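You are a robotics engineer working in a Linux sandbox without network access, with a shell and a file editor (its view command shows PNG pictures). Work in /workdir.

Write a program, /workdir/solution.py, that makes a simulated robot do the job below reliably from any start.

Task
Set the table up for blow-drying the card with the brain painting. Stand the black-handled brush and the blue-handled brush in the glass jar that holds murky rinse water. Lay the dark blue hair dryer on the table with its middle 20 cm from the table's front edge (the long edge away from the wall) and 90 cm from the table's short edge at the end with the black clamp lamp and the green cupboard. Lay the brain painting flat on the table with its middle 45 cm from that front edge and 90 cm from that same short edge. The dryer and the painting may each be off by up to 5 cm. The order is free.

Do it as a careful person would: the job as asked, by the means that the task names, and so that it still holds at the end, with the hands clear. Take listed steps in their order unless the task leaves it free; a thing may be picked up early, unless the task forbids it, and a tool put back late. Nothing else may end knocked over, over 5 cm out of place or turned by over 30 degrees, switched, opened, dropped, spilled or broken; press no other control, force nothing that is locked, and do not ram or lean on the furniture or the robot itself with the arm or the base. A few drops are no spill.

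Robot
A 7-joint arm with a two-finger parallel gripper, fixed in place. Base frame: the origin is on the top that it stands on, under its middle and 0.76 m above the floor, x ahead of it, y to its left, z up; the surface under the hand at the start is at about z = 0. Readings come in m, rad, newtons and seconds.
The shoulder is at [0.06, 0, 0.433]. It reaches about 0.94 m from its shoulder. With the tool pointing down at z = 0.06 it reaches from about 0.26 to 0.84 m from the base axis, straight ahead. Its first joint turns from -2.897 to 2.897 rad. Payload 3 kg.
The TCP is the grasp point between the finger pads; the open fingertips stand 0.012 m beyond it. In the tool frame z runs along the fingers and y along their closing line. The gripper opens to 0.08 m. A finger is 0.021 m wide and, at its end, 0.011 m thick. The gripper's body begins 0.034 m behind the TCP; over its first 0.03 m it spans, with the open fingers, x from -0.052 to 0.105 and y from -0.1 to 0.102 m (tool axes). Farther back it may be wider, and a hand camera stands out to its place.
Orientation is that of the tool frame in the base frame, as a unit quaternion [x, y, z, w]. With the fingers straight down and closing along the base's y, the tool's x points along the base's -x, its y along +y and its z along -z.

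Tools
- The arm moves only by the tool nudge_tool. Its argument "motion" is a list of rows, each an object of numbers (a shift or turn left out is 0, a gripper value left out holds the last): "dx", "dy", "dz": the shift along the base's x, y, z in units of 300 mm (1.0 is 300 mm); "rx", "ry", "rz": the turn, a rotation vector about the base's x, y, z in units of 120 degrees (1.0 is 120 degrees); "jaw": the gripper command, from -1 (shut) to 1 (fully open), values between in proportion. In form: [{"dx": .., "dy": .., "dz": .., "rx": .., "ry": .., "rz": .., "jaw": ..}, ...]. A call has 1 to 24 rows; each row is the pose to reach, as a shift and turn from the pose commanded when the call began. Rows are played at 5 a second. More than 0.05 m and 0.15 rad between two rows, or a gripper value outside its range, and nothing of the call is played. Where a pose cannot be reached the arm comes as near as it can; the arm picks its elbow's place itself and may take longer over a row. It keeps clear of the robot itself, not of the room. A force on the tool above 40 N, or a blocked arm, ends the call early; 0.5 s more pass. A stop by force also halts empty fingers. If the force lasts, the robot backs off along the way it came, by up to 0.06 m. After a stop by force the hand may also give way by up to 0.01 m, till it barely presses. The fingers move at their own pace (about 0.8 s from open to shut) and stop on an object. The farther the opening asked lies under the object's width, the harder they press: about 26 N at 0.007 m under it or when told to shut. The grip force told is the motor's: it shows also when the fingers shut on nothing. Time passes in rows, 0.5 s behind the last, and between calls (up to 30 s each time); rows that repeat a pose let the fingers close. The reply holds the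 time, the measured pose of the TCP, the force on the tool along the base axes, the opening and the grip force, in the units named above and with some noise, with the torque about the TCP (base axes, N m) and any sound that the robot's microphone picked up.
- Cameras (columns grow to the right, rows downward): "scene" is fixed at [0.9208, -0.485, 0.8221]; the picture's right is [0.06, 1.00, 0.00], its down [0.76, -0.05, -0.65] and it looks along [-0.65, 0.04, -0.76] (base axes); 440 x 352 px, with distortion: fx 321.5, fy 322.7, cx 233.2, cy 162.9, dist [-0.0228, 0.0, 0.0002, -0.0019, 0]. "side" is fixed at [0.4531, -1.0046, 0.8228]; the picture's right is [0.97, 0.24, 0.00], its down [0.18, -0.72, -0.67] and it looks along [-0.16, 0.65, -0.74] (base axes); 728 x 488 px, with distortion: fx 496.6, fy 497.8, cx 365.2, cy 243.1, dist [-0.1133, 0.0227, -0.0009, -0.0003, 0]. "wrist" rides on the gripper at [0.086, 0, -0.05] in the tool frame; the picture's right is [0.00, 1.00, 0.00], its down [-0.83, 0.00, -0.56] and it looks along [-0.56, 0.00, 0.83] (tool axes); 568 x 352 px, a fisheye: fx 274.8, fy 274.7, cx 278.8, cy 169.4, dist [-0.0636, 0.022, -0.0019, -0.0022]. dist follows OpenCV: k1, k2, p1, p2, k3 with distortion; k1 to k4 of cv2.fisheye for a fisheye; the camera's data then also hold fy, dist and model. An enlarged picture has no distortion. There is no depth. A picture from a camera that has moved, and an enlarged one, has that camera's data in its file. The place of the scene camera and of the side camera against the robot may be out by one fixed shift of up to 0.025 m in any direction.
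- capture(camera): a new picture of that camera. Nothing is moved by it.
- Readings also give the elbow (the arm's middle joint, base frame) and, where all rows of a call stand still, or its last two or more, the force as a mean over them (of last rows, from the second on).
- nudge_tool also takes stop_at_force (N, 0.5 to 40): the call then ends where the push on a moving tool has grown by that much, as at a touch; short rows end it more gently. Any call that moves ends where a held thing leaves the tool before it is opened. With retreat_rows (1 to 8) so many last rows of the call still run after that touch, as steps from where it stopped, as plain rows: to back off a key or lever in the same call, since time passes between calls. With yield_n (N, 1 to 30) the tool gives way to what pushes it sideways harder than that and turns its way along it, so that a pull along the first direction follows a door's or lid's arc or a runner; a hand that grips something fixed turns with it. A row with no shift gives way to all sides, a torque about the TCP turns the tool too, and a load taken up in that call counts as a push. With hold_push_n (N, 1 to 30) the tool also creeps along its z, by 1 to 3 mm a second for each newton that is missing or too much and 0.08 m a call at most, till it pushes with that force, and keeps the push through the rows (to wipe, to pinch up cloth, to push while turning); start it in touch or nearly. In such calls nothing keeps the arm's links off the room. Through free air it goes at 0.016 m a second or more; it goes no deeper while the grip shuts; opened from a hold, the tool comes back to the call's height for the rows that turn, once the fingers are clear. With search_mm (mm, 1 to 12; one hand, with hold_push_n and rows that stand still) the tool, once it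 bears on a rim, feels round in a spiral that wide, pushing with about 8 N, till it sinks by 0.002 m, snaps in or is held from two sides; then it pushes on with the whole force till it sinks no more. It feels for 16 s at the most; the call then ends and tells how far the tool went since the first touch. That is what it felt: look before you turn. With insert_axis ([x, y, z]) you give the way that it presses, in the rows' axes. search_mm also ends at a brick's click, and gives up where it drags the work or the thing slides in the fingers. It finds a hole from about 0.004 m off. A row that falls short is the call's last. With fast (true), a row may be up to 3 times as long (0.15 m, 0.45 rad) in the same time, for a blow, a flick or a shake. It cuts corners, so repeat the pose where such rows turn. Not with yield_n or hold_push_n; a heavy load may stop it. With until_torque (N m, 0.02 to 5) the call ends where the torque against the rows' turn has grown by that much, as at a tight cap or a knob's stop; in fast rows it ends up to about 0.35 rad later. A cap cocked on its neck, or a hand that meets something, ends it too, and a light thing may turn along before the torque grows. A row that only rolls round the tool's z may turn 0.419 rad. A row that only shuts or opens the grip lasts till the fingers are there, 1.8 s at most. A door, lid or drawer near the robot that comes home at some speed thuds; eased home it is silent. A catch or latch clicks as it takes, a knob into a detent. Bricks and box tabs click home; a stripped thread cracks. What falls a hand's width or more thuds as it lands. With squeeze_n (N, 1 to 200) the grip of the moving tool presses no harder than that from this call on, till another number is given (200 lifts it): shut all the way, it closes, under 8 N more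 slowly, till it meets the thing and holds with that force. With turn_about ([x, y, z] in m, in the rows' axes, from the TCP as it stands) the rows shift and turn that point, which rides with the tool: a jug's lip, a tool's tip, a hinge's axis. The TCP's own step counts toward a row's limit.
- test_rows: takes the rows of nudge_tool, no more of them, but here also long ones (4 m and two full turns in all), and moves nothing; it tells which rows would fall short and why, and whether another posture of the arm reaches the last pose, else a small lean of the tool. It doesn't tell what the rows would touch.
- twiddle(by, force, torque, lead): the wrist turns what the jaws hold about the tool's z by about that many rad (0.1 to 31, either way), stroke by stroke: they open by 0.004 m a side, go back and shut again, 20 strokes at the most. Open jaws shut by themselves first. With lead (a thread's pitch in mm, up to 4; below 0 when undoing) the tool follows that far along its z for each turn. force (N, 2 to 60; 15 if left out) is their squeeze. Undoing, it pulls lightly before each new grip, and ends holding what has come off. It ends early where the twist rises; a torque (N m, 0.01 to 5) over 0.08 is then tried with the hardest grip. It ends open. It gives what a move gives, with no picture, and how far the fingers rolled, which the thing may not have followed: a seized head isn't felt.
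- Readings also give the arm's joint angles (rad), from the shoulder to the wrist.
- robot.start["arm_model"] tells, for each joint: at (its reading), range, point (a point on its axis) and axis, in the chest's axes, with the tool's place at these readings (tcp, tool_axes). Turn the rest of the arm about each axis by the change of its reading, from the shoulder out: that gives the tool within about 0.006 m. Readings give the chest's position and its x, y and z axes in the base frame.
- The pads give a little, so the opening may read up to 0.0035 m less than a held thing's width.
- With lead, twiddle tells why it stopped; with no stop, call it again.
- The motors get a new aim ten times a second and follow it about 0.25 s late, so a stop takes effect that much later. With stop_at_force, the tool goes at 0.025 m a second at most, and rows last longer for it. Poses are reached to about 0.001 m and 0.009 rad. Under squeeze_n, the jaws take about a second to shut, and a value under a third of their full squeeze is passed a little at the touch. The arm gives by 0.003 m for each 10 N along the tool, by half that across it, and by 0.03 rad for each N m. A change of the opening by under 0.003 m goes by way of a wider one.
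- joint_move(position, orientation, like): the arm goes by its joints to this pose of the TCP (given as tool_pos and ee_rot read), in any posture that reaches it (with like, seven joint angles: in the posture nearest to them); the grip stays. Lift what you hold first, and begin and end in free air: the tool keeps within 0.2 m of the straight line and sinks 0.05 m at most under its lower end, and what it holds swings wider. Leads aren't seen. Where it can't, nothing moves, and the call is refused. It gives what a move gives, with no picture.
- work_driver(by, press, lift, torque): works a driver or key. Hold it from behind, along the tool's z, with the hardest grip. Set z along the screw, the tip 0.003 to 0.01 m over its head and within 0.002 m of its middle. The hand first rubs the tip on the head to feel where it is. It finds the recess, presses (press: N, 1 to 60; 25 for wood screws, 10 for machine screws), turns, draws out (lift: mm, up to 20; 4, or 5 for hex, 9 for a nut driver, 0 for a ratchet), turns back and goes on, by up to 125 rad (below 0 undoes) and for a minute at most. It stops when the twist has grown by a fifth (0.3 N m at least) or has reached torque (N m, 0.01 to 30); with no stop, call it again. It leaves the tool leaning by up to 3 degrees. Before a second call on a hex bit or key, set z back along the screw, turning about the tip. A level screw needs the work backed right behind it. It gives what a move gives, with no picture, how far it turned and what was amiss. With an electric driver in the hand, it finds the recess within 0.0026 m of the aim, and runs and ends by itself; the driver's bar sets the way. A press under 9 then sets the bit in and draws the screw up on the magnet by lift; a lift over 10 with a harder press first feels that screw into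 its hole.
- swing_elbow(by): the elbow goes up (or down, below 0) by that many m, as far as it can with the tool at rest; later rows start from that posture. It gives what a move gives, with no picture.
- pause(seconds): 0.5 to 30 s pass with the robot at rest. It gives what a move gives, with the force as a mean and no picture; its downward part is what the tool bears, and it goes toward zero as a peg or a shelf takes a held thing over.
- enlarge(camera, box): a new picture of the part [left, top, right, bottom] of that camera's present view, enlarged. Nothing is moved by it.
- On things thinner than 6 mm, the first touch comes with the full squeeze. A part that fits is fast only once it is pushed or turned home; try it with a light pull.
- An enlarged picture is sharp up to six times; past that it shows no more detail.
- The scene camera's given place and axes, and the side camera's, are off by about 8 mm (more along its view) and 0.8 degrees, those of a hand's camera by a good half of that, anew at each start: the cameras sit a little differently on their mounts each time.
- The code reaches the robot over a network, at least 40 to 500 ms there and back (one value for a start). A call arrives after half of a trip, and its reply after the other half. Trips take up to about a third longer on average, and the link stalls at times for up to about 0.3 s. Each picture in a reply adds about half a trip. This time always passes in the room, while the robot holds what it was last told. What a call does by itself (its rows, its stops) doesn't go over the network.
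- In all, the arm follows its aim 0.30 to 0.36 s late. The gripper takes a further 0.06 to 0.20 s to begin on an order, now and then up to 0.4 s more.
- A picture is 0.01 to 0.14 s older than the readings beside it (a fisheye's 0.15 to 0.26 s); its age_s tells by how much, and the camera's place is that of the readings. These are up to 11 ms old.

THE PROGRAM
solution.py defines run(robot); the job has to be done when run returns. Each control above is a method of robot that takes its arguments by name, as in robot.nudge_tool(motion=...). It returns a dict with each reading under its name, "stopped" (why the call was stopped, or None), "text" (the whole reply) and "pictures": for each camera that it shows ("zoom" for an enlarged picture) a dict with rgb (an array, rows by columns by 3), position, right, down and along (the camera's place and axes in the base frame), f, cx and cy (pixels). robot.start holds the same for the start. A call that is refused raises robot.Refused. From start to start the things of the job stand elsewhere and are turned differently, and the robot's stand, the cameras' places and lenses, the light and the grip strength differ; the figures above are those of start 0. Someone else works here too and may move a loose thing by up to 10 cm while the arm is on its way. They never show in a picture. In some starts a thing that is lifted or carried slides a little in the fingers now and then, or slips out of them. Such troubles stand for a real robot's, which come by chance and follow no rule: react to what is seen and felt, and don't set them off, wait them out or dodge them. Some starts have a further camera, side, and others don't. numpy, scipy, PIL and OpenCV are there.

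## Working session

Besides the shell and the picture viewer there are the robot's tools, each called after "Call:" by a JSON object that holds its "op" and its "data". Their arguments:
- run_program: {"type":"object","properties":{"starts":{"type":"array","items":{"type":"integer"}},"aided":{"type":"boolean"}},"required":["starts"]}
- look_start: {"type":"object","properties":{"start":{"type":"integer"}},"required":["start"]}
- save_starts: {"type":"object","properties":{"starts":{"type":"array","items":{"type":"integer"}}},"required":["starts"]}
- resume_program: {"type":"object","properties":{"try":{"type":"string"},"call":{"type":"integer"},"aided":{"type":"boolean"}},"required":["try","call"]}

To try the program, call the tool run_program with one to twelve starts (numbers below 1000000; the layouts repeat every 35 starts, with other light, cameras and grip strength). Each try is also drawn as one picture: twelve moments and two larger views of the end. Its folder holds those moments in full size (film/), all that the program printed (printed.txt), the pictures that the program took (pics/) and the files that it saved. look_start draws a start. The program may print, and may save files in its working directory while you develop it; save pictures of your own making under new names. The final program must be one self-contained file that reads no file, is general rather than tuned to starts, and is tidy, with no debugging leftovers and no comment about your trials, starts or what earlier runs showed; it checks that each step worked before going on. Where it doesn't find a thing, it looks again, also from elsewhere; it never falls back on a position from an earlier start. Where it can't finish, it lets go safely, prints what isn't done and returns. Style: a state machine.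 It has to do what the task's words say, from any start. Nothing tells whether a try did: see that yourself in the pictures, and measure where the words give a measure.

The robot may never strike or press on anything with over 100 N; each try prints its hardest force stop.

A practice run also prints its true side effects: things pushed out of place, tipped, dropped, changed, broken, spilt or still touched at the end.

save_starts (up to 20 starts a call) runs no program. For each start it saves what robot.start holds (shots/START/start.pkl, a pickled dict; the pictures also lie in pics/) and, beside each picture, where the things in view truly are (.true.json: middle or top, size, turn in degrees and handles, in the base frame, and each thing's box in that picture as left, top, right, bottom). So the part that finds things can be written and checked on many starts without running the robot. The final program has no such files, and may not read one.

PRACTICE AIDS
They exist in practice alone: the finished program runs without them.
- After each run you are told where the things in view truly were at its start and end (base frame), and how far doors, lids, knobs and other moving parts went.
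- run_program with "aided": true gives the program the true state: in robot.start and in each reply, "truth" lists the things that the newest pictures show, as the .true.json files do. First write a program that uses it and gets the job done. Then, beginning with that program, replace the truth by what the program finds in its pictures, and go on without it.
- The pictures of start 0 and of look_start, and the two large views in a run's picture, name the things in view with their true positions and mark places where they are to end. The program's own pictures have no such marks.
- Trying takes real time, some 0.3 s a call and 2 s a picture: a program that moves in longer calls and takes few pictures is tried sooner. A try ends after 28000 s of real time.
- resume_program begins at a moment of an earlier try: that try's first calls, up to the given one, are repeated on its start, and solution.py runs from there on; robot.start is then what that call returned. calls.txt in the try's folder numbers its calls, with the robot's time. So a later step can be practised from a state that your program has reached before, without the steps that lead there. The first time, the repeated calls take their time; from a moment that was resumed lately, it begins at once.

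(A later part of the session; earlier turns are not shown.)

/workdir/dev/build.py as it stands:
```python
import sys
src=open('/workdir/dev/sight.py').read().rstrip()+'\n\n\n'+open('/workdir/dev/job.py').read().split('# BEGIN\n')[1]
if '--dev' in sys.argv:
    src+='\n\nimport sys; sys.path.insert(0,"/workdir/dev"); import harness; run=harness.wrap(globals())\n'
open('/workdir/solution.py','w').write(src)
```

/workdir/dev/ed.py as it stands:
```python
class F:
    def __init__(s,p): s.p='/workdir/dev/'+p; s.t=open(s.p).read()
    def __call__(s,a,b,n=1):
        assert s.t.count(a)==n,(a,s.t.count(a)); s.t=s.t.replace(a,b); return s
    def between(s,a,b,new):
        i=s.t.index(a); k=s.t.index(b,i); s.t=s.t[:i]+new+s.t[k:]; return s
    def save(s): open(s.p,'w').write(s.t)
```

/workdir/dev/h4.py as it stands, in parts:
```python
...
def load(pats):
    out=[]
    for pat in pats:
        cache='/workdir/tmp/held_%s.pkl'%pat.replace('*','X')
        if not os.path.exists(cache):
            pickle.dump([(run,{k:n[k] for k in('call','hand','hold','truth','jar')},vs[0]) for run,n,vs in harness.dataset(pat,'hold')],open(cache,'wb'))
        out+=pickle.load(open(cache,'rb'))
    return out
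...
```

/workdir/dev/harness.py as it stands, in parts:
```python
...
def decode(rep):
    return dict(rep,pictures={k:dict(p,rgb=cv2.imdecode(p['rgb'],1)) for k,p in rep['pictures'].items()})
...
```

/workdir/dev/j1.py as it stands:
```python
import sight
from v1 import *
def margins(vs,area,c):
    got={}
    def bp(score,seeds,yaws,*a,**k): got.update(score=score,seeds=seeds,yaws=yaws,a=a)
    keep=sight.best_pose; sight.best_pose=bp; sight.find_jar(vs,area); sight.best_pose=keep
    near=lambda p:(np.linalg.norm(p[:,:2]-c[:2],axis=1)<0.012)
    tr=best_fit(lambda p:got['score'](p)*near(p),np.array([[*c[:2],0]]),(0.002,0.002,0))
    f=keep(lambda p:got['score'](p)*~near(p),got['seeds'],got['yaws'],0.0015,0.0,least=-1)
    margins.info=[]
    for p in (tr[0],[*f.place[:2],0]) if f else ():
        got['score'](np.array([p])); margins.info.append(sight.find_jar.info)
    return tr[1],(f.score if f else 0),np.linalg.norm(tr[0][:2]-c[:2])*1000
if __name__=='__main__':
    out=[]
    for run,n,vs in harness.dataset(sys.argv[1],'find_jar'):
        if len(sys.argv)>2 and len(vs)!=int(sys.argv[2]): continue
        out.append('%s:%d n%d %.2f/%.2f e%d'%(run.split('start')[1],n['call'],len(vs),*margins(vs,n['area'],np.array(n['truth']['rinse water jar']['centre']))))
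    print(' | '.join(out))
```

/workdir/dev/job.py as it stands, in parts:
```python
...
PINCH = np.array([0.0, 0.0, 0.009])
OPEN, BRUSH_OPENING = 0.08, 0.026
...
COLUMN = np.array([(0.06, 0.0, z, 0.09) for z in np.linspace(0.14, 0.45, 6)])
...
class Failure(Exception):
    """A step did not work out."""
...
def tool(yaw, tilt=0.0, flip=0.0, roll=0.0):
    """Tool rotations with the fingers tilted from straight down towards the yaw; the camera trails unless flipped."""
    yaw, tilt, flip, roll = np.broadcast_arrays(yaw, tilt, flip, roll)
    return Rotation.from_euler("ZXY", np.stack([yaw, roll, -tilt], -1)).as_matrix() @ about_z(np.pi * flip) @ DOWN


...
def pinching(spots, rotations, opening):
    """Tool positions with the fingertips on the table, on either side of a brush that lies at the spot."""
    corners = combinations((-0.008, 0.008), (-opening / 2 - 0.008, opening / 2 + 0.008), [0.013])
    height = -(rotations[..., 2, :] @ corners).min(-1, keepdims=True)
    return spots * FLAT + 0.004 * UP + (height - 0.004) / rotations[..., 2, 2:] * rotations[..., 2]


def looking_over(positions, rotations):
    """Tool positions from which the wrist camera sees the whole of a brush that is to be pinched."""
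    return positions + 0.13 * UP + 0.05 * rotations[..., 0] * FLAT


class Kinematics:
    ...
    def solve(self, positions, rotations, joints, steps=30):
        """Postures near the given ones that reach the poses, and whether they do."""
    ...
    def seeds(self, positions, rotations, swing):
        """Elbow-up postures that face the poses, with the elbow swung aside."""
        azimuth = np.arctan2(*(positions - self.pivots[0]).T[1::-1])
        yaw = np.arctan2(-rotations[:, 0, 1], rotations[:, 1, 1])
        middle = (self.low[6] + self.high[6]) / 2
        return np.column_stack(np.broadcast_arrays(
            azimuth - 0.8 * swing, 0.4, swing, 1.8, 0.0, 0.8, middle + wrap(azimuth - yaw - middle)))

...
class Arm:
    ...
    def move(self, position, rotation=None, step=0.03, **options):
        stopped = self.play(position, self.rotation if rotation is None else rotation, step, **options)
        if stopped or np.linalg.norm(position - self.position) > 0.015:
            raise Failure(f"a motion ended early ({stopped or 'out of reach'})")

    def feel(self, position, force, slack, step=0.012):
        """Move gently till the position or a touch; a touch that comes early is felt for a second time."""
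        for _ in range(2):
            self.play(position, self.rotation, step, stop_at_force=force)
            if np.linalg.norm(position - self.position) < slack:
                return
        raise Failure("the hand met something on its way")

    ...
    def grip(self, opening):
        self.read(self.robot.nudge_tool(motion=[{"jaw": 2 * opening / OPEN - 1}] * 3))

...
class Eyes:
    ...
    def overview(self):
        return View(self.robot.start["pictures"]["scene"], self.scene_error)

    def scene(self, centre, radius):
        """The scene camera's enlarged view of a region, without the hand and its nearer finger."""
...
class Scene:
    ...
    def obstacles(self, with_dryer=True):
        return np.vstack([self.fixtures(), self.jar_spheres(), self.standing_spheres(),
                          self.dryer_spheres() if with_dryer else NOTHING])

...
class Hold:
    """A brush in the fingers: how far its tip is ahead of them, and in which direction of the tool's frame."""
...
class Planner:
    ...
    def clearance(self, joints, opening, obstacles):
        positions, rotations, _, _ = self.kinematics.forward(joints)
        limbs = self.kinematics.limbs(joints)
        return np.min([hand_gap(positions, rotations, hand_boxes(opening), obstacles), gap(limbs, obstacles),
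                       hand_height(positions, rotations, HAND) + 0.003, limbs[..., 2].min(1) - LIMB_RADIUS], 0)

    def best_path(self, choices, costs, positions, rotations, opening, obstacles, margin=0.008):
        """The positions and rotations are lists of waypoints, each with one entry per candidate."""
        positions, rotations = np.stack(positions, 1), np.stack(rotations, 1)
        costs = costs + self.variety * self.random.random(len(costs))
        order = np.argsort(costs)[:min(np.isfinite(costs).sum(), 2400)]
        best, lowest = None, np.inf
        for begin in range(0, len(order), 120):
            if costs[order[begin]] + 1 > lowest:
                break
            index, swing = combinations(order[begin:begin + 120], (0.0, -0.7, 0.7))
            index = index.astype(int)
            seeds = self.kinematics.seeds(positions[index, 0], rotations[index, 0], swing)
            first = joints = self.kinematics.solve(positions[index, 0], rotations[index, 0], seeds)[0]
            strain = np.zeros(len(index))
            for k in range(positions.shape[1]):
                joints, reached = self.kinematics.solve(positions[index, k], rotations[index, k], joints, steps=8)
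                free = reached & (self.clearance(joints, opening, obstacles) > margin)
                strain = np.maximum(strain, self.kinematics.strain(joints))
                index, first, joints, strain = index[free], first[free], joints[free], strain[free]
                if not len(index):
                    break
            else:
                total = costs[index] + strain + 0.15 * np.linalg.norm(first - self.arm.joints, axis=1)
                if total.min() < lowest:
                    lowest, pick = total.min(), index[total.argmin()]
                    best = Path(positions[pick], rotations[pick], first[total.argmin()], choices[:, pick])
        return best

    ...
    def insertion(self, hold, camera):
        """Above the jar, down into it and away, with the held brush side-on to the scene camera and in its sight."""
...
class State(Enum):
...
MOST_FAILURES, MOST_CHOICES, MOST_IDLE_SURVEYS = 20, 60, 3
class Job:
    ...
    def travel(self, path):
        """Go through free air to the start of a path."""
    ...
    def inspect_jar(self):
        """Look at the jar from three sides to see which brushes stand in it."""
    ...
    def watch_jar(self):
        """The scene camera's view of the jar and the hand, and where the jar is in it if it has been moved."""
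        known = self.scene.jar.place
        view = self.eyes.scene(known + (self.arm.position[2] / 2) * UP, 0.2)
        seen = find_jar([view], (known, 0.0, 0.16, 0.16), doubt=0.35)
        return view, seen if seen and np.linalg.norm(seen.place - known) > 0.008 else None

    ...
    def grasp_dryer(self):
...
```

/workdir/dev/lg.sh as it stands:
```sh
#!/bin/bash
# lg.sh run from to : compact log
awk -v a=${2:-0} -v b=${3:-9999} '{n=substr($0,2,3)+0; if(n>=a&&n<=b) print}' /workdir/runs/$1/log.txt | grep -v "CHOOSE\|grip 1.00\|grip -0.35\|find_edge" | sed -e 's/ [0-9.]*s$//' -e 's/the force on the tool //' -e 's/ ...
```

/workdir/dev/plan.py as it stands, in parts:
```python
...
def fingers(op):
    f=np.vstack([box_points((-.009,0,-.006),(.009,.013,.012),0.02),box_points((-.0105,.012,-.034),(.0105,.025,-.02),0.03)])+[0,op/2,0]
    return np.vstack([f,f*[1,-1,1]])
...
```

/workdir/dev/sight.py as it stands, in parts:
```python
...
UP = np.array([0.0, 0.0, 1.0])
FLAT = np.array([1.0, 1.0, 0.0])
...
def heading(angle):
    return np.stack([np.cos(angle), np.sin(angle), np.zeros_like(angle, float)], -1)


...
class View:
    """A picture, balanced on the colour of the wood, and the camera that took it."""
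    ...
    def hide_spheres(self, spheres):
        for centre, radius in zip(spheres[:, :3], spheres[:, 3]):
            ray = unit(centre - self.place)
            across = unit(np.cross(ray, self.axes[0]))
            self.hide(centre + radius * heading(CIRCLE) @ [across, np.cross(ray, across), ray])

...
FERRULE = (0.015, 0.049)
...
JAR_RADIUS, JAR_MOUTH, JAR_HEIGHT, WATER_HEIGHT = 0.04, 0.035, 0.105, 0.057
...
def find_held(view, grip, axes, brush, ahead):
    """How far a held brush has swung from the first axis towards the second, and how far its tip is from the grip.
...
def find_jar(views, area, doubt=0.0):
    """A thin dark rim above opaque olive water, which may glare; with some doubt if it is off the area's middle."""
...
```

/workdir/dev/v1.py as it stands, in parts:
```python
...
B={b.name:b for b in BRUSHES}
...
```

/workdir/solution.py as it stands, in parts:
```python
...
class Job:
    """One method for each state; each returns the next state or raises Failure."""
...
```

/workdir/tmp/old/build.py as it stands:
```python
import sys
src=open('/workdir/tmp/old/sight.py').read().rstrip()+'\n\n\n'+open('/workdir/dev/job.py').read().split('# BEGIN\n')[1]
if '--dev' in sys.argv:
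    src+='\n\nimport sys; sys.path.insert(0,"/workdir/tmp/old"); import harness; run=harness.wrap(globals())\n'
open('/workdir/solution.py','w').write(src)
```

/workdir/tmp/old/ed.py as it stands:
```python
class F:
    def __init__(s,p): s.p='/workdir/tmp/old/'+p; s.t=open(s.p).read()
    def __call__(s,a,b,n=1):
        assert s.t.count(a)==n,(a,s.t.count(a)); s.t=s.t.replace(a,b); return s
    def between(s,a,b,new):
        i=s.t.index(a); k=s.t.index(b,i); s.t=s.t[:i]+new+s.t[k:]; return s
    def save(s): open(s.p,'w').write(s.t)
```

```bash
cd /workdir/dev; python3 p1.py > ../tmp/p1_old.txt; python3 - <<'E'
from ed import F
j=F('job.py')
j('''    def best_path(self, choices, costs, positions, rotations, opening, obstacles, margin=0.008):
''','''    def can_pinch(self, spots, rotation):
        """Whether the arm could come to take a brush at each of the spots."""
        rotations = np.tile(rotation, (len(spots), 1, 1))
        positions = pinching(spots, rotations, BRUSH_OPENING)
        joints, reached = self.kinematics.solve(positions, rotations, self.kinematics.seeds(positions, rotations, 0.0))
        return reached & (self.clearance(joints, BRUSH_OPENING, self.scene.obstacles()) > 0.015)

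    def best_path(self, choices, costs, positions, rotations, opening, obstacles, margin=0.008):
''')
j('''        """The best shifts of a lying brush towards the robot and clear of the cord, and their costs."""''',
'''        """The best shifts of a lying brush to where it can be grasped, clear of the cord, and their costs."""''')
j('''                & (across.min(1) > 0.03) & (across.max(1) < 0.55))
''','''                & (across.min(1) > 0.03) & (across.max(1) < 0.55))
        grips = seen.place + (brush.butt + 0.045) * heading(seen.yaw) + shifts
        free &= self.can_pinch(grips, tool(seen.yaw)) | self.can_pinch(grips, tool(seen.yaw, flip=1))
''')
j('''        """Pinch the thick of the handle and draw the brush to where a pen grip, the path's last pose, can take it."""''',
'''        """Pinch the brush, at the thick of its handle if possible, and draw it along the table."""''')
j('''        rotations, pen = tool(seen.yaw, tilt, flip, roll), tool(seen.yaw, 0.0, flip)
''','''        rotations = tool(seen.yaw, tilt, flip, roll)
''')
j.between('''        positions = [looking_over(grasps, rotations), grasps + 0.13 * UP, *track''','''    def insertion(''','''        positions = [looking_over(grasps, rotations), grasps + 0.13 * UP, *track, track[-1] + 0.13 * UP]
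        return self.best_path(choices, costs, positions, [rotations] * 6, BRUSH_OPENING, self.scene.obstacles())

''')
j.save()
E
export OMP_NUM_THREADS=1 OPENBLAS_NUM_THREADS=1; python3 p2.py 140; python3 p1.py > ../tmp/p1_new.txt; diff <(sed 's/ [0-9]*s$//' ../tmp/p1_old.txt) <(sed 's/ [0-9]*s$//' ../tmp/p1_new.txt)
```

```text
5 NONE blac [-42. 120.] False [0.4  0.15] 8.2
13 NONE blac [-19. -52.] False [0.42 0.12] 13.8
26 NONE blue [ 96. -83.] True [0.57 0.16] 6.6
29 NONE blue [-12. -60.] False [0.58 0.17] 14.1
47 NODRAW blac [-37. 156.] True [0.41 0.16] 0.7
51 NONE blac [ -99. -111.] True [0.38 0.09] 8.1
80 NONE blac [-96. -93.] True [0.45 0.21] 7.1
86 NODRAW blac [  1. -72.] False [0.38 0.09] 0.8
89 NONE blac [ -4. 128.] False [0.41 0.06] 3.8
109 NONE blac [ 52. -75.] False [0.44 0.24] 1.9
115 NONE blac [-102.  -62.] False [0.45 0.21] 7.9
121 NONE blac [ -8. -86.] False [0.38 0.09] 1.5
122 NONE blac [-29.  53.] True [0.49 0.1 ] 7.5
138 NONE blac [-89. -66.] False [0.48 0.1 ] 9.0
Counter({'grasp': 82, 'fetch': 44, 'NONE': 12, 'NODRAW': 2}) 14.1
1c1
< 0 blue f1 t10 s0 e45 b132 l15 d18 r3; FETCH blac [-4. -2.] t-10 r0 x30; blac f0 t10 s0 e56 b132 l15 d18 r3; dry h15 t-15 lean15 up5; card q3=0.4
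---
> 0 blue f1 t10 s0 e45 b132 l15 d18 r3; FETCH blac [ 0. -9.] t0 r0 x0; blac f0 t10 s0 e45 b117 l15 d18 r3; dry h15 t-15 lean15 up5; card q3=0.4
24c24
< 23 blac f0 t10 s0 e45 b121 l15 d18 r3; FETCH blue [5. 1.] t-10 r0 x0; blue f1 t10 s0 e45 b133 l5 d35 r5; dry h-90 t81 lean34 up5; card q3=0.4
---
> 23 blac f0 t10 s0 e45 b121 l15 d18 r3; FETCH blue [2. 5.] t-10 r0 x0; blue f1 t10 s0 e45 b133 l5 d35 r5; dry h-90 t81 lean34 up5; card q3=0.4
31c31
< 30 blac f1 t10 s0 e45 b137 l15 d18 r3; FETCH blue [-7. 11.] t0 r14 x0; blue f1 t10 s0 e56 b137 l5 d18 r3; dry h0 t-11 lean15 up5; card q3=0.4
---
> 30 blac f1 t10 s0 e45 b137 l15 d18 r3; FETCH blue [-5.  7.] t0 r14 x0; blue f1 t10 s0 e45 b137 l15 d18 r3; dry h0 t-11 lean15 up5; card q3=0.4
```

```bash
cd /workdir/dev; cp job.py ../tmp/job_v9b.py; python3 - <<'E'
from ed import F
j=F('job.py')
j('''            range(len(draws)), (0, 1), np.radians([0, -10, 10, -20, 20]), np.radians([0, -10, 10, -14, 14, -18, 18]),
            (0.0, -0.015, 0.03, -0.045, brush.butt + 0.04))''','''            range(len(draws)), (0, 1), np.radians([0, -10, 10, -20, 20, -35, 35]),
            np.radians([0, -10, 10, -14, 14, -18, 18]), (0.0, -0.015, 0.03, -0.045, brush.butt + 0.04, brush.butt + 0.02))''')
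j.save()
E
export OMP_NUM_THREADS=1 OPENBLAS_NUM_THREADS=1; python3 p2.py 140; sed -i 's/, 2400)\]/, 24000)]/' job.py; python3 p2.py 140;  sed -i 's/, 24000)\]/, 2400)]/' job.py
```

```text
5 NONE blac [-42. 120.] False [0.4  0.15] 11.8
12 NONE blue [-42.  51.] True [0.41 0.16] 11.1
47 NODRAW blac [-37. 156.] True [0.41 0.16] 0.8
51 NONE blac [ -99. -111.] True [0.38 0.09] 10.1
80 NONE blac [-96. -93.] True [0.45 0.21] 11.5
86 NODRAW blac [  1. -72.] False [0.38 0.09] 0.6
109 NONE blac [ 52. -75.] False [0.44 0.24] 3.0
115 NONE blac [-102.  -62.] False [0.45 0.21] 11.1
138 NONE blac [-89. -66.] False [0.48 0.1 ] 13.7
Counter({'grasp': 82, 'fetch': 49, 'NONE': 7, 'NODRAW': 2}) 13.7
47 NODRAW blac [-37. 156.] True [0.41 0.16] 0.6
51 NONE blac [ -99. -111.] True [0.38 0.09] 16.0
80 NONE blac [-96. -93.] True [0.45 0.21] 13.8
86 NODRAW blac [  1. -72.] False [0.38 0.09] 0.5
109 NONE blac [ 52. -75.] False [0.44 0.24] 2.6
115 NONE blac [-102.  -62.] False [0.45 0.21] 10.4
138 NONE blac [-89. -66.] False [0.48 0.1 ] 17.7
Counter({'grasp': 82, 'fetch': 51, 'NONE': 5, 'NODRAW': 2}) 17.7
```

```bash
cd /workdir/dev; python3 - <<'E'
from ed import F
s=F('sight.py')
s.between('''        evidence = np.select([handle''','''        return np.nansum(evidence''','''        line = on - beside
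        evidence = np.select([handle, ferrule, bristles],
                             [np.fmax(line, hue * brush.blue) + on - 1, shine - line.clip(0), line.clip(0)],
                             default=-line.clip(0))
''')
s('''    handle, ferrule, bristles = (x > brush.butt) & (x < FERRULE[0]), (x > FERRULE[0]) & (x < FERRULE[1]), x > FERRULE[1]
''','''    handle, ferrule, bristles = (np.digitize(x, (brush.butt, *FERRULE)) == part for part in (1, 2, 3))
''')
s('''        return np.nansum(evidence, 1) / handle.sum() - 0.1 * np.abs(swing) - 0.1 * (offset / 0.006) ** 2 - np.abs(slide)
''','''        oddness = 0.1 * np.abs(swing) + 0.1 * (offset / 0.006) ** 2 + np.abs(slide)
        return np.nansum(evidence, 1) / handle.sum() - oddness
''')
s.save()
j=F('job.py')
j('''    def insertion(self, hold, camera):
        """Above the jar, down into it and away, with the held brush side-on to the scene camera and in its sight."""
        scene, jar = self.scene, self.scene.jar.place
''','''    def insertion(self, hold, jar, camera):
        """Above the jar, down into it and away, with the held brush side-on to the scene camera and in its sight."""
        scene = self.scene
''')
j('''    STAND_BRUSH = auto()
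''','''    AIM_BRUSH = auto()
    SHOW_BRUSH = auto()
    STAND_BRUSH = auto()
''')
j('MOST_FAILURES, MOST_CHOICES, MOST_IDLE_SURVEYS = 20, 60, 3','MOST_FAILURES, MOST_CHOICES, MOST_AIMS, MOST_IDLE_SURVEYS = 20, 60, 6, 3')
j('''        self.direction = self.path = self.brush = self.hold = None
''','''        self.direction = self.path = self.dip = self.brush = self.hold = None
''')
j('''        self.carrying_dryer = False
        self.failures = self.choices = self.idle_surveys = self.dryer_lays = 0
''','''        self.carrying_dryer = self.brush_shown = False
        self.failures = self.choices = self.aims = self.idle_surveys = self.dryer_lays = 0
''')
j('''        del self.scene.lying[brush]
        arm.move(path.positions[1], step=0.02)
        return State.STAND_BRUSH
''','''        self.aims, self.brush_shown = 0, False
        del self.scene.lying[brush]
        arm.move(path.positions[1], step=0.02)
        return State.AIM_BRUSH
''')
j.between('    def watch_jar(self):','    def grasp_dryer(self):','''    def watch(self, spot):
        """The scene camera's view of a spot on the table and of the hand above it."""
        return self.eyes.scene(spot + self.arm.position[2] / 2 * UP, 0.2)

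    def bring_brush_over(self, spot):
        self.dip = self.planner.insertion(self.hold, spot, self.eyes.overview().place)
        self.travel(self.dip)
        if self.arm.opening < 0.0015:
            raise Failure(f"the {self.brush.name} has slipped out")
        return self.watch(spot)

    def moved_jar(self, view):
        """Where a view shows the jar, if that is not its known place."""
        known = self.scene.jar.place
        seen = find_jar([view], (known, 0.0, 0.16, 0.16), doubt=0.35)
        return seen if seen and np.linalg.norm(seen.place - known) > 0.008 else None

    def hold_in(self, view):
        """The hold that a view shows, which is the known one unless the brush has slid; None if it is not made out."""
        arm, hold = self.arm, self.hold
        view.hide_spheres(COLUMN)
        axes = np.array([hold.direction, np.cross([0.0, 1.0, 0.0], hold.direction)])
        found = find_held(view, arm.position + arm.rotation @ PINCH, axes @ arm.rotation.T, hold.brush, hold.ahead)
        if not found:
            return None
        swing, ahead = found
        slid = abs(swing) > 0.07 or abs(ahead - hold.ahead) > 0.018
        return Hold(hold.brush, ahead, heading(swing)[:2] @ axes) if slid else hold

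    def aim_brush(self):
        """Hold the brush over the jar; aim anew if the jar has been moved or the brush has slid in the fingers."""
        scene, planned = self.scene, self.hold
        self.aims += 1
        if self.aims > MOST_AIMS:
            raise Failure(f"the {self.brush.name} cannot be lined up with the jar")
        view = self.bring_brush_over(scene.jar.place)
        moved, hold = self.moved_jar(view), self.hold_in(view)
        if moved:
            scene.standing = {brush: ends + moved.place - scene.jar.place for brush, ends in scene.standing.items()}
            scene.jar = moved
        self.hold = hold or planned
        if moved or self.hold is not planned:
            return State.AIM_BRUSH
        return State.STAND_BRUSH if hold or self.brush_shown else State.SHOW_BRUSH

    def show_brush(self):
        """Look at the held brush farther along the table, against another background."""
        hold = self.hold_in(self.bring_brush_over(self.scene.jar.place + 0.2 * heading(self.scene.table.yaw)))
        if not hold:
            raise Failure(f"the {self.brush.name} is not seen in the fingers")
        self.hold, self.brush_shown = hold, True
        return State.AIM_BRUSH

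    def has_missed_jar(self):
        view = self.watch(self.scene.jar.place)
        if self.moved_jar(view):
            return True
        tip = self.arm.position + self.arm.rotation @ (self.hold_in(view) or self.hold).tip
        return np.linalg.norm((tip - self.scene.jar.place) * FLAT) > JAR_RADIUS + 0.015

    def stand_brush(self):
        arm, dip = self.arm, self.dip
        arm.feel(dip.positions[2], 3, 0.02)
        if self.aims < MOST_AIMS - 1 and self.has_missed_jar():
            arm.move(dip.positions[0], step=0.015)
            return State.AIM_BRUSH
        arm.grip(BRUSH_OPENING)
        self.hold = None
        arm.move(dip.positions[3], step=0.015)
        arm.move(dip.positions[4])
        arm.grip(OPEN)
        self.inspect_jar()
        if self.brush not in self.scene.standing:
            raise Failure(f"the {self.brush.name} is not seen standing in the jar")
        return State.CHOOSE

''')
j.save()
h=F('harness.py')
h('''None if max(fits)<=0.2 else''','''None if r is None else''').save()
F('p1.py')('P.insertion(h,cam)','P.insertion(h,sc.jar.place,cam)').save()
E
cat > h5.py <<'E'
"""post-descent check on recorded pictures"""
import sight,job,glob,pickle
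from j1 import *
from multiprocessing import Pool
def one(f):
    out=[]; run=f.split('/')[-2]; d=pickle.load(open(f,'rb')); last=None
    for n in d.get('notes',[]):
        if n['name']=='hold': last=n
        elif n['name']=='find_jar' and n.get('held') and len(n['views'])==1 and last and 0<n['call']-last['call']<6 and n['hand'][0][2]<last['hand'][0][2]-0.05:
            (i,k),place,axes,mask=n['views'][0]
            v=sight.View(harness.decode(d['calls'][i]['rep'])['pictures'][k]); v.place,v.axes=place,axes; v.rgb[cv2.imdecode(mask,0)>0]=np.nan
            v.hide_spheres(job.COLUMN); p,R=n['hand']; name,tip,dd=last['hold']; b=B[name]
            ahead=np.linalg.norm(tip-job.PINCH); ax=np.array([dd,np.cross([0,1,0],dd)])
            fits=[]; bf=sight.best_fit
            def g(*a):
                r=bf(*a); fits.append(r[1]); return r
            sight.best_fit=g; r=sight.find_held(v,p+R@job.PINCH,ax@R.T,b,ahead); sight.best_fit=bf
            t=p+R@(job.PINCH+r[1]*(heading(r[0])[:2]@ax)) if r else p+R@tip
            out.append((run,n['call'],round(fits[0],2),r and round(np.degrees(r[0])),r and round(1000*(r[1]-ahead)),round(1000*np.linalg.norm((t-last['jar'])[:2]))))
    return out
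if __name__=='__main__':
    cv2.setNumThreads(1); R=sum(Pool(2).map(one,sorted(glob.glob('/workdir/runs/'+sys.argv[1]+'/rec.pkl'))),[])
    for r in R:
        if r[-1]>30 or r[3] is None: print(*r)
    print(len(R),np.percentile([r[2] for r in R],[0,10,50,90]))
E
python3 h5.py '0*'
```

```text
014_start3 83 0.52 16 60 72
018_start33 185 0.11 None None 13
037_start319 129 0.85 -59 5 133
93 [0.11  0.48  0.78  0.948]
```

```bash
cd /workdir/dev; python3 h4.py '03[0-7]*'; cd ..; python3 dev/build.py; awk 'length>120 {print FILENAME":"FNR": "length}' solution.py; python3 dev/build.py --dev; cat >> solution.py <<'E'
_aim=Job.aim_brush
def aim_blind(self):
    keep=self.hold_in
    self.hold_in=lambda view: keep(view) and None
    try: return _aim(self)
    finally: del self.hold_in
Job.aim_brush=aim_blind
E
```

```text
031_start57 465 blue swing -0 slide -1 score [0.42 0.38 0.39] 2nd 0.03 err [5. 6. 4.]
27
[[  0.42   0.56   0.9    1.03   1.07]
 [ -0.11  -0.09   0.03   0.14   0.22]
 [-71.87  -2.49  -0.1    0.88   1.4 ]
 [ -4.    -0.71   4.    10.11  17.  ]
 [  0.53   1.26   2.34   6.77   9.58]]
solution.py:1004: 122
```

Call:
{"op": "run_program", "data": {"starts": [319,317,346], "aided": true}}

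```text
start 319: the program ran to its end; ended at 564 s after 337 calls; force stops 0; side effects: none; picture: runs/038_start319/film.png
truly, at the start (base frame, m): flat brush middle [0.368, -0.552, 0.004], turned -45.0 degrees; rinse water jar middle [0.087, -0.317, 0.053], turned 87.0 degrees; round brush middle [0.223, -0.604, 0.004], turned 0.0 degrees; hair dryer middle [0.57, -0.502, 0.046], turned -176.0 degrees; work table front strip top [0.265, -0.654, 0.0], turned -45.0 degrees; brain painting middle [0.553, -0.32, 0.001]; paint-stained table middle top [0.438, -0.368, 0.0], turned -45.0 degrees
truly, at the end (base frame, m): flat brush middle [0.071, -0.338, 0.097], turned 29.0 degrees; rinse water jar middle [0.087, -0.317, 0.053], turned 87.0 degrees; round brush middle [0.069, -0.331, 0.085], turned 34.0 degrees; hair dryer middle [0.391, -0.679, 0.046], turned 22.0 degrees; work table front strip top [0.265, -0.654, 0.0], turned -45.0 degrees; brain painting middle [0.569, -0.497, 0.001]; paint-stained table middle top [0.438, -0.368, 0.0], turned -45.0 degrees
truly, parts that move: dryer filter lid turns from 0 (shut) to 110 (open) degrees: -0 at the start, -0 to -0 on the way, -0 at the end; cool shot button slides from 0 (shut) to 4 (open) mm: -0 at the start, -0 to -0 on the way, -0 at the end; dryer speed switch slides from 0 (shut) to 16 (open) mm: -0 at the start, -0 to -0 on the way, -0 at the end; dryer heat switch slides from 0 (shut) to 16 (open) mm: 16 at the start, 16 to 16 on the way, 16 at the end; black lamp head turns from -25 (shut) to 40 (open) degrees: -0 at the start, -0 to -0 on the way, -0 at the end; white lamp head turns from -25 (shut) to 40 (open) degrees: -0 at the start, -0 to -0 on the way, -0 at the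 end
GRASP_BRUSH: the fingers have not closed on the blue-handled brush
Done.

start 317: the program ran to its end; ended at 634 s after 374 calls; force stops 0; side effects: none; picture: runs/038_start317/film.png
truly, at the start (base frame, m): flat brush middle [0.41, 0.226, 0.004], turned 45.0 degrees; rinse water jar middle [0.285, -0.196, 0.053], turned 21.0 degrees; round brush middle [0.709, 0.219, 0.004], turned -135.0 degrees; hair dryer middle [0.281, 0.302, 0.046], turned 48.0 degrees; work table front strip top [0.513, 0.124, 0.0], turned 45.0 degrees; brain painting middle [0.179, 0.412, 0.001]; paint-stained table middle top [0.226, 0.297, 0.0], turned 45.0 degrees
truly, at the end (base frame, m): flat brush middle [0.27, -0.187, 0.087], turned -54.0 degrees; rinse water jar middle [0.285, -0.196, 0.053], turned 21.0 degrees; round brush middle [0.274, -0.18, 0.082], turned -59.0 degrees; hair dryer middle [0.539, 0.25, 0.046], turned 108.0 degrees; work table front strip top [0.513, 0.124, 0.0], turned 45.0 degrees; brain painting middle [0.355, 0.422, 0.001]; paint-stained table middle top [0.226, 0.297, 0.0], turned 45.0 degrees
truly, parts that move: dryer speed switch slides from 0 (shut) to 16 (open) mm: -0 at the start, -0 to -0 on the way, -0 at the end; dryer heat switch slides from 0 (shut) to 16 (open) mm: 16 at the start, 16 to 16 on the way, 16 at the end; dryer filter lid turns from 0 (shut) to 110 (open) degrees: -0 at the start, -0 to -0 on the way, -0 at the end; cool shot button slides from 0 (shut) to 4 (open) mm: -0 at the start, -0 to -0 on the way, -0 at the end; white lamp head turns from -25 (shut) to 40 (open) degrees: -0 at the start, -0 to -0 on the way, -0 at the end; black lamp head turns from -25 (shut) to 40 (open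) degrees: -0 at the start, -0 to -0 on the way, -0 at the end
AIM_BRUSH: a motion ended early (the held thing left the tool; the commanded pose is now the measured one)
Done.

start 346: the program ran to its end; ended at 740 s after 389 calls; force stops 0; side effects: none; picture: runs/038_start346/film.png
truly, at the start (base frame, m): flat brush middle [0.282, -0.43, 0.004], turned -163.0 degrees; rinse water jar middle [0.073, -0.337, 0.053], turned -86.0 degrees; round brush middle [0.386, -0.725, 0.004], turned 31.0 degrees; hair dryer middle [0.606, -0.545, 0.046], turned -37.0 degrees; work table front strip top [0.265, -0.654, 0.0], turned -45.0 degrees; brain painting middle [0.553, -0.32, 0.001]; paint-stained table middle top [0.439, -0.368, 0.0], turned -45.0 degrees; bottle cap middle [0.728, -0.014, 0.099], turned -30.0 degrees; bottle cap middle [0.675, 0.039, 0.099], turned -30.0 degrees; bottle cap middle [0.781, -0.067, 0.099], turned -44.0 degrees; black lamp head middle [0.442, -0.039, 0.422], turned to -0.0 degrees (shut -25.0, open 40.0); black paint bottle middle [0.728, -0.014, 0.052], turned -30.0 degrees; teal paint bottle middle [0.675, 0.039, 0.052], turned -30.0 degrees; red oxide paint bottle middle [0.781, -0.067, 0.052], turned -44.0 degrees; speckled paint box lid middle [0.636, -0.083, 0.009], turned to 180.0 degrees (shut 0.0, open 180.0); orange paint pan middle [0.594, -0.152, 0.008], turned -43.0 degrees
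truly, at the end (base frame, m): flat brush middle [0.094, -0.353, 0.096], turned 145.0 degrees; rinse water jar middle [0.073, -0.337, 0.053], turned -86.0 degrees; round brush middle [0.095, -0.343, 0.085], turned 137.0 degrees; hair dryer middle [0.39, -0.679, 0.046], turned 7.0 degrees; work table front strip top [0.265, -0.654, 0.0], turned -45.0 degrees; brain painting middle [0.565, -0.496, 0.001]; paint-stained table middle top [0.439, -0.368, 0.0], turned -45.0 degrees
truly, parts that move: black lamp head turns from -25 (shut) to 40 (open) degrees: -0 at the start, -0 to -0 on the way, -0 at the end; speckled paint box lid turns from 0 (shut) to 180 (open) degrees: 180 at the start, 180 to 180 on the way, 180 at the end; dryer speed switch slides from 0 (shut) to 16 (open) mm: -0 at the start, -0 to -0 on the way, -0 at the end; cool shot button slides from 0 (shut) to 4 (open) mm: -0 at the start, -0 to -0 on the way, -0 at the end; dryer heat switch slides from 0 (shut) to 16 (open) mm: 16 at the start, 16 to 16 on the way, 16 at the end; dryer filter lid turns from 0 (shut) to 110 (open) degrees: -0 at the start, -0 to -0 on the way, -0 at the end; white lamp head turns from -25 (shut) to 40 (open) degrees: -0 at the start, -0 to -0 on the way, -0 at the end
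STAND_BRUSH: the black-handled brush is not seen standing in the jar
Done.
```

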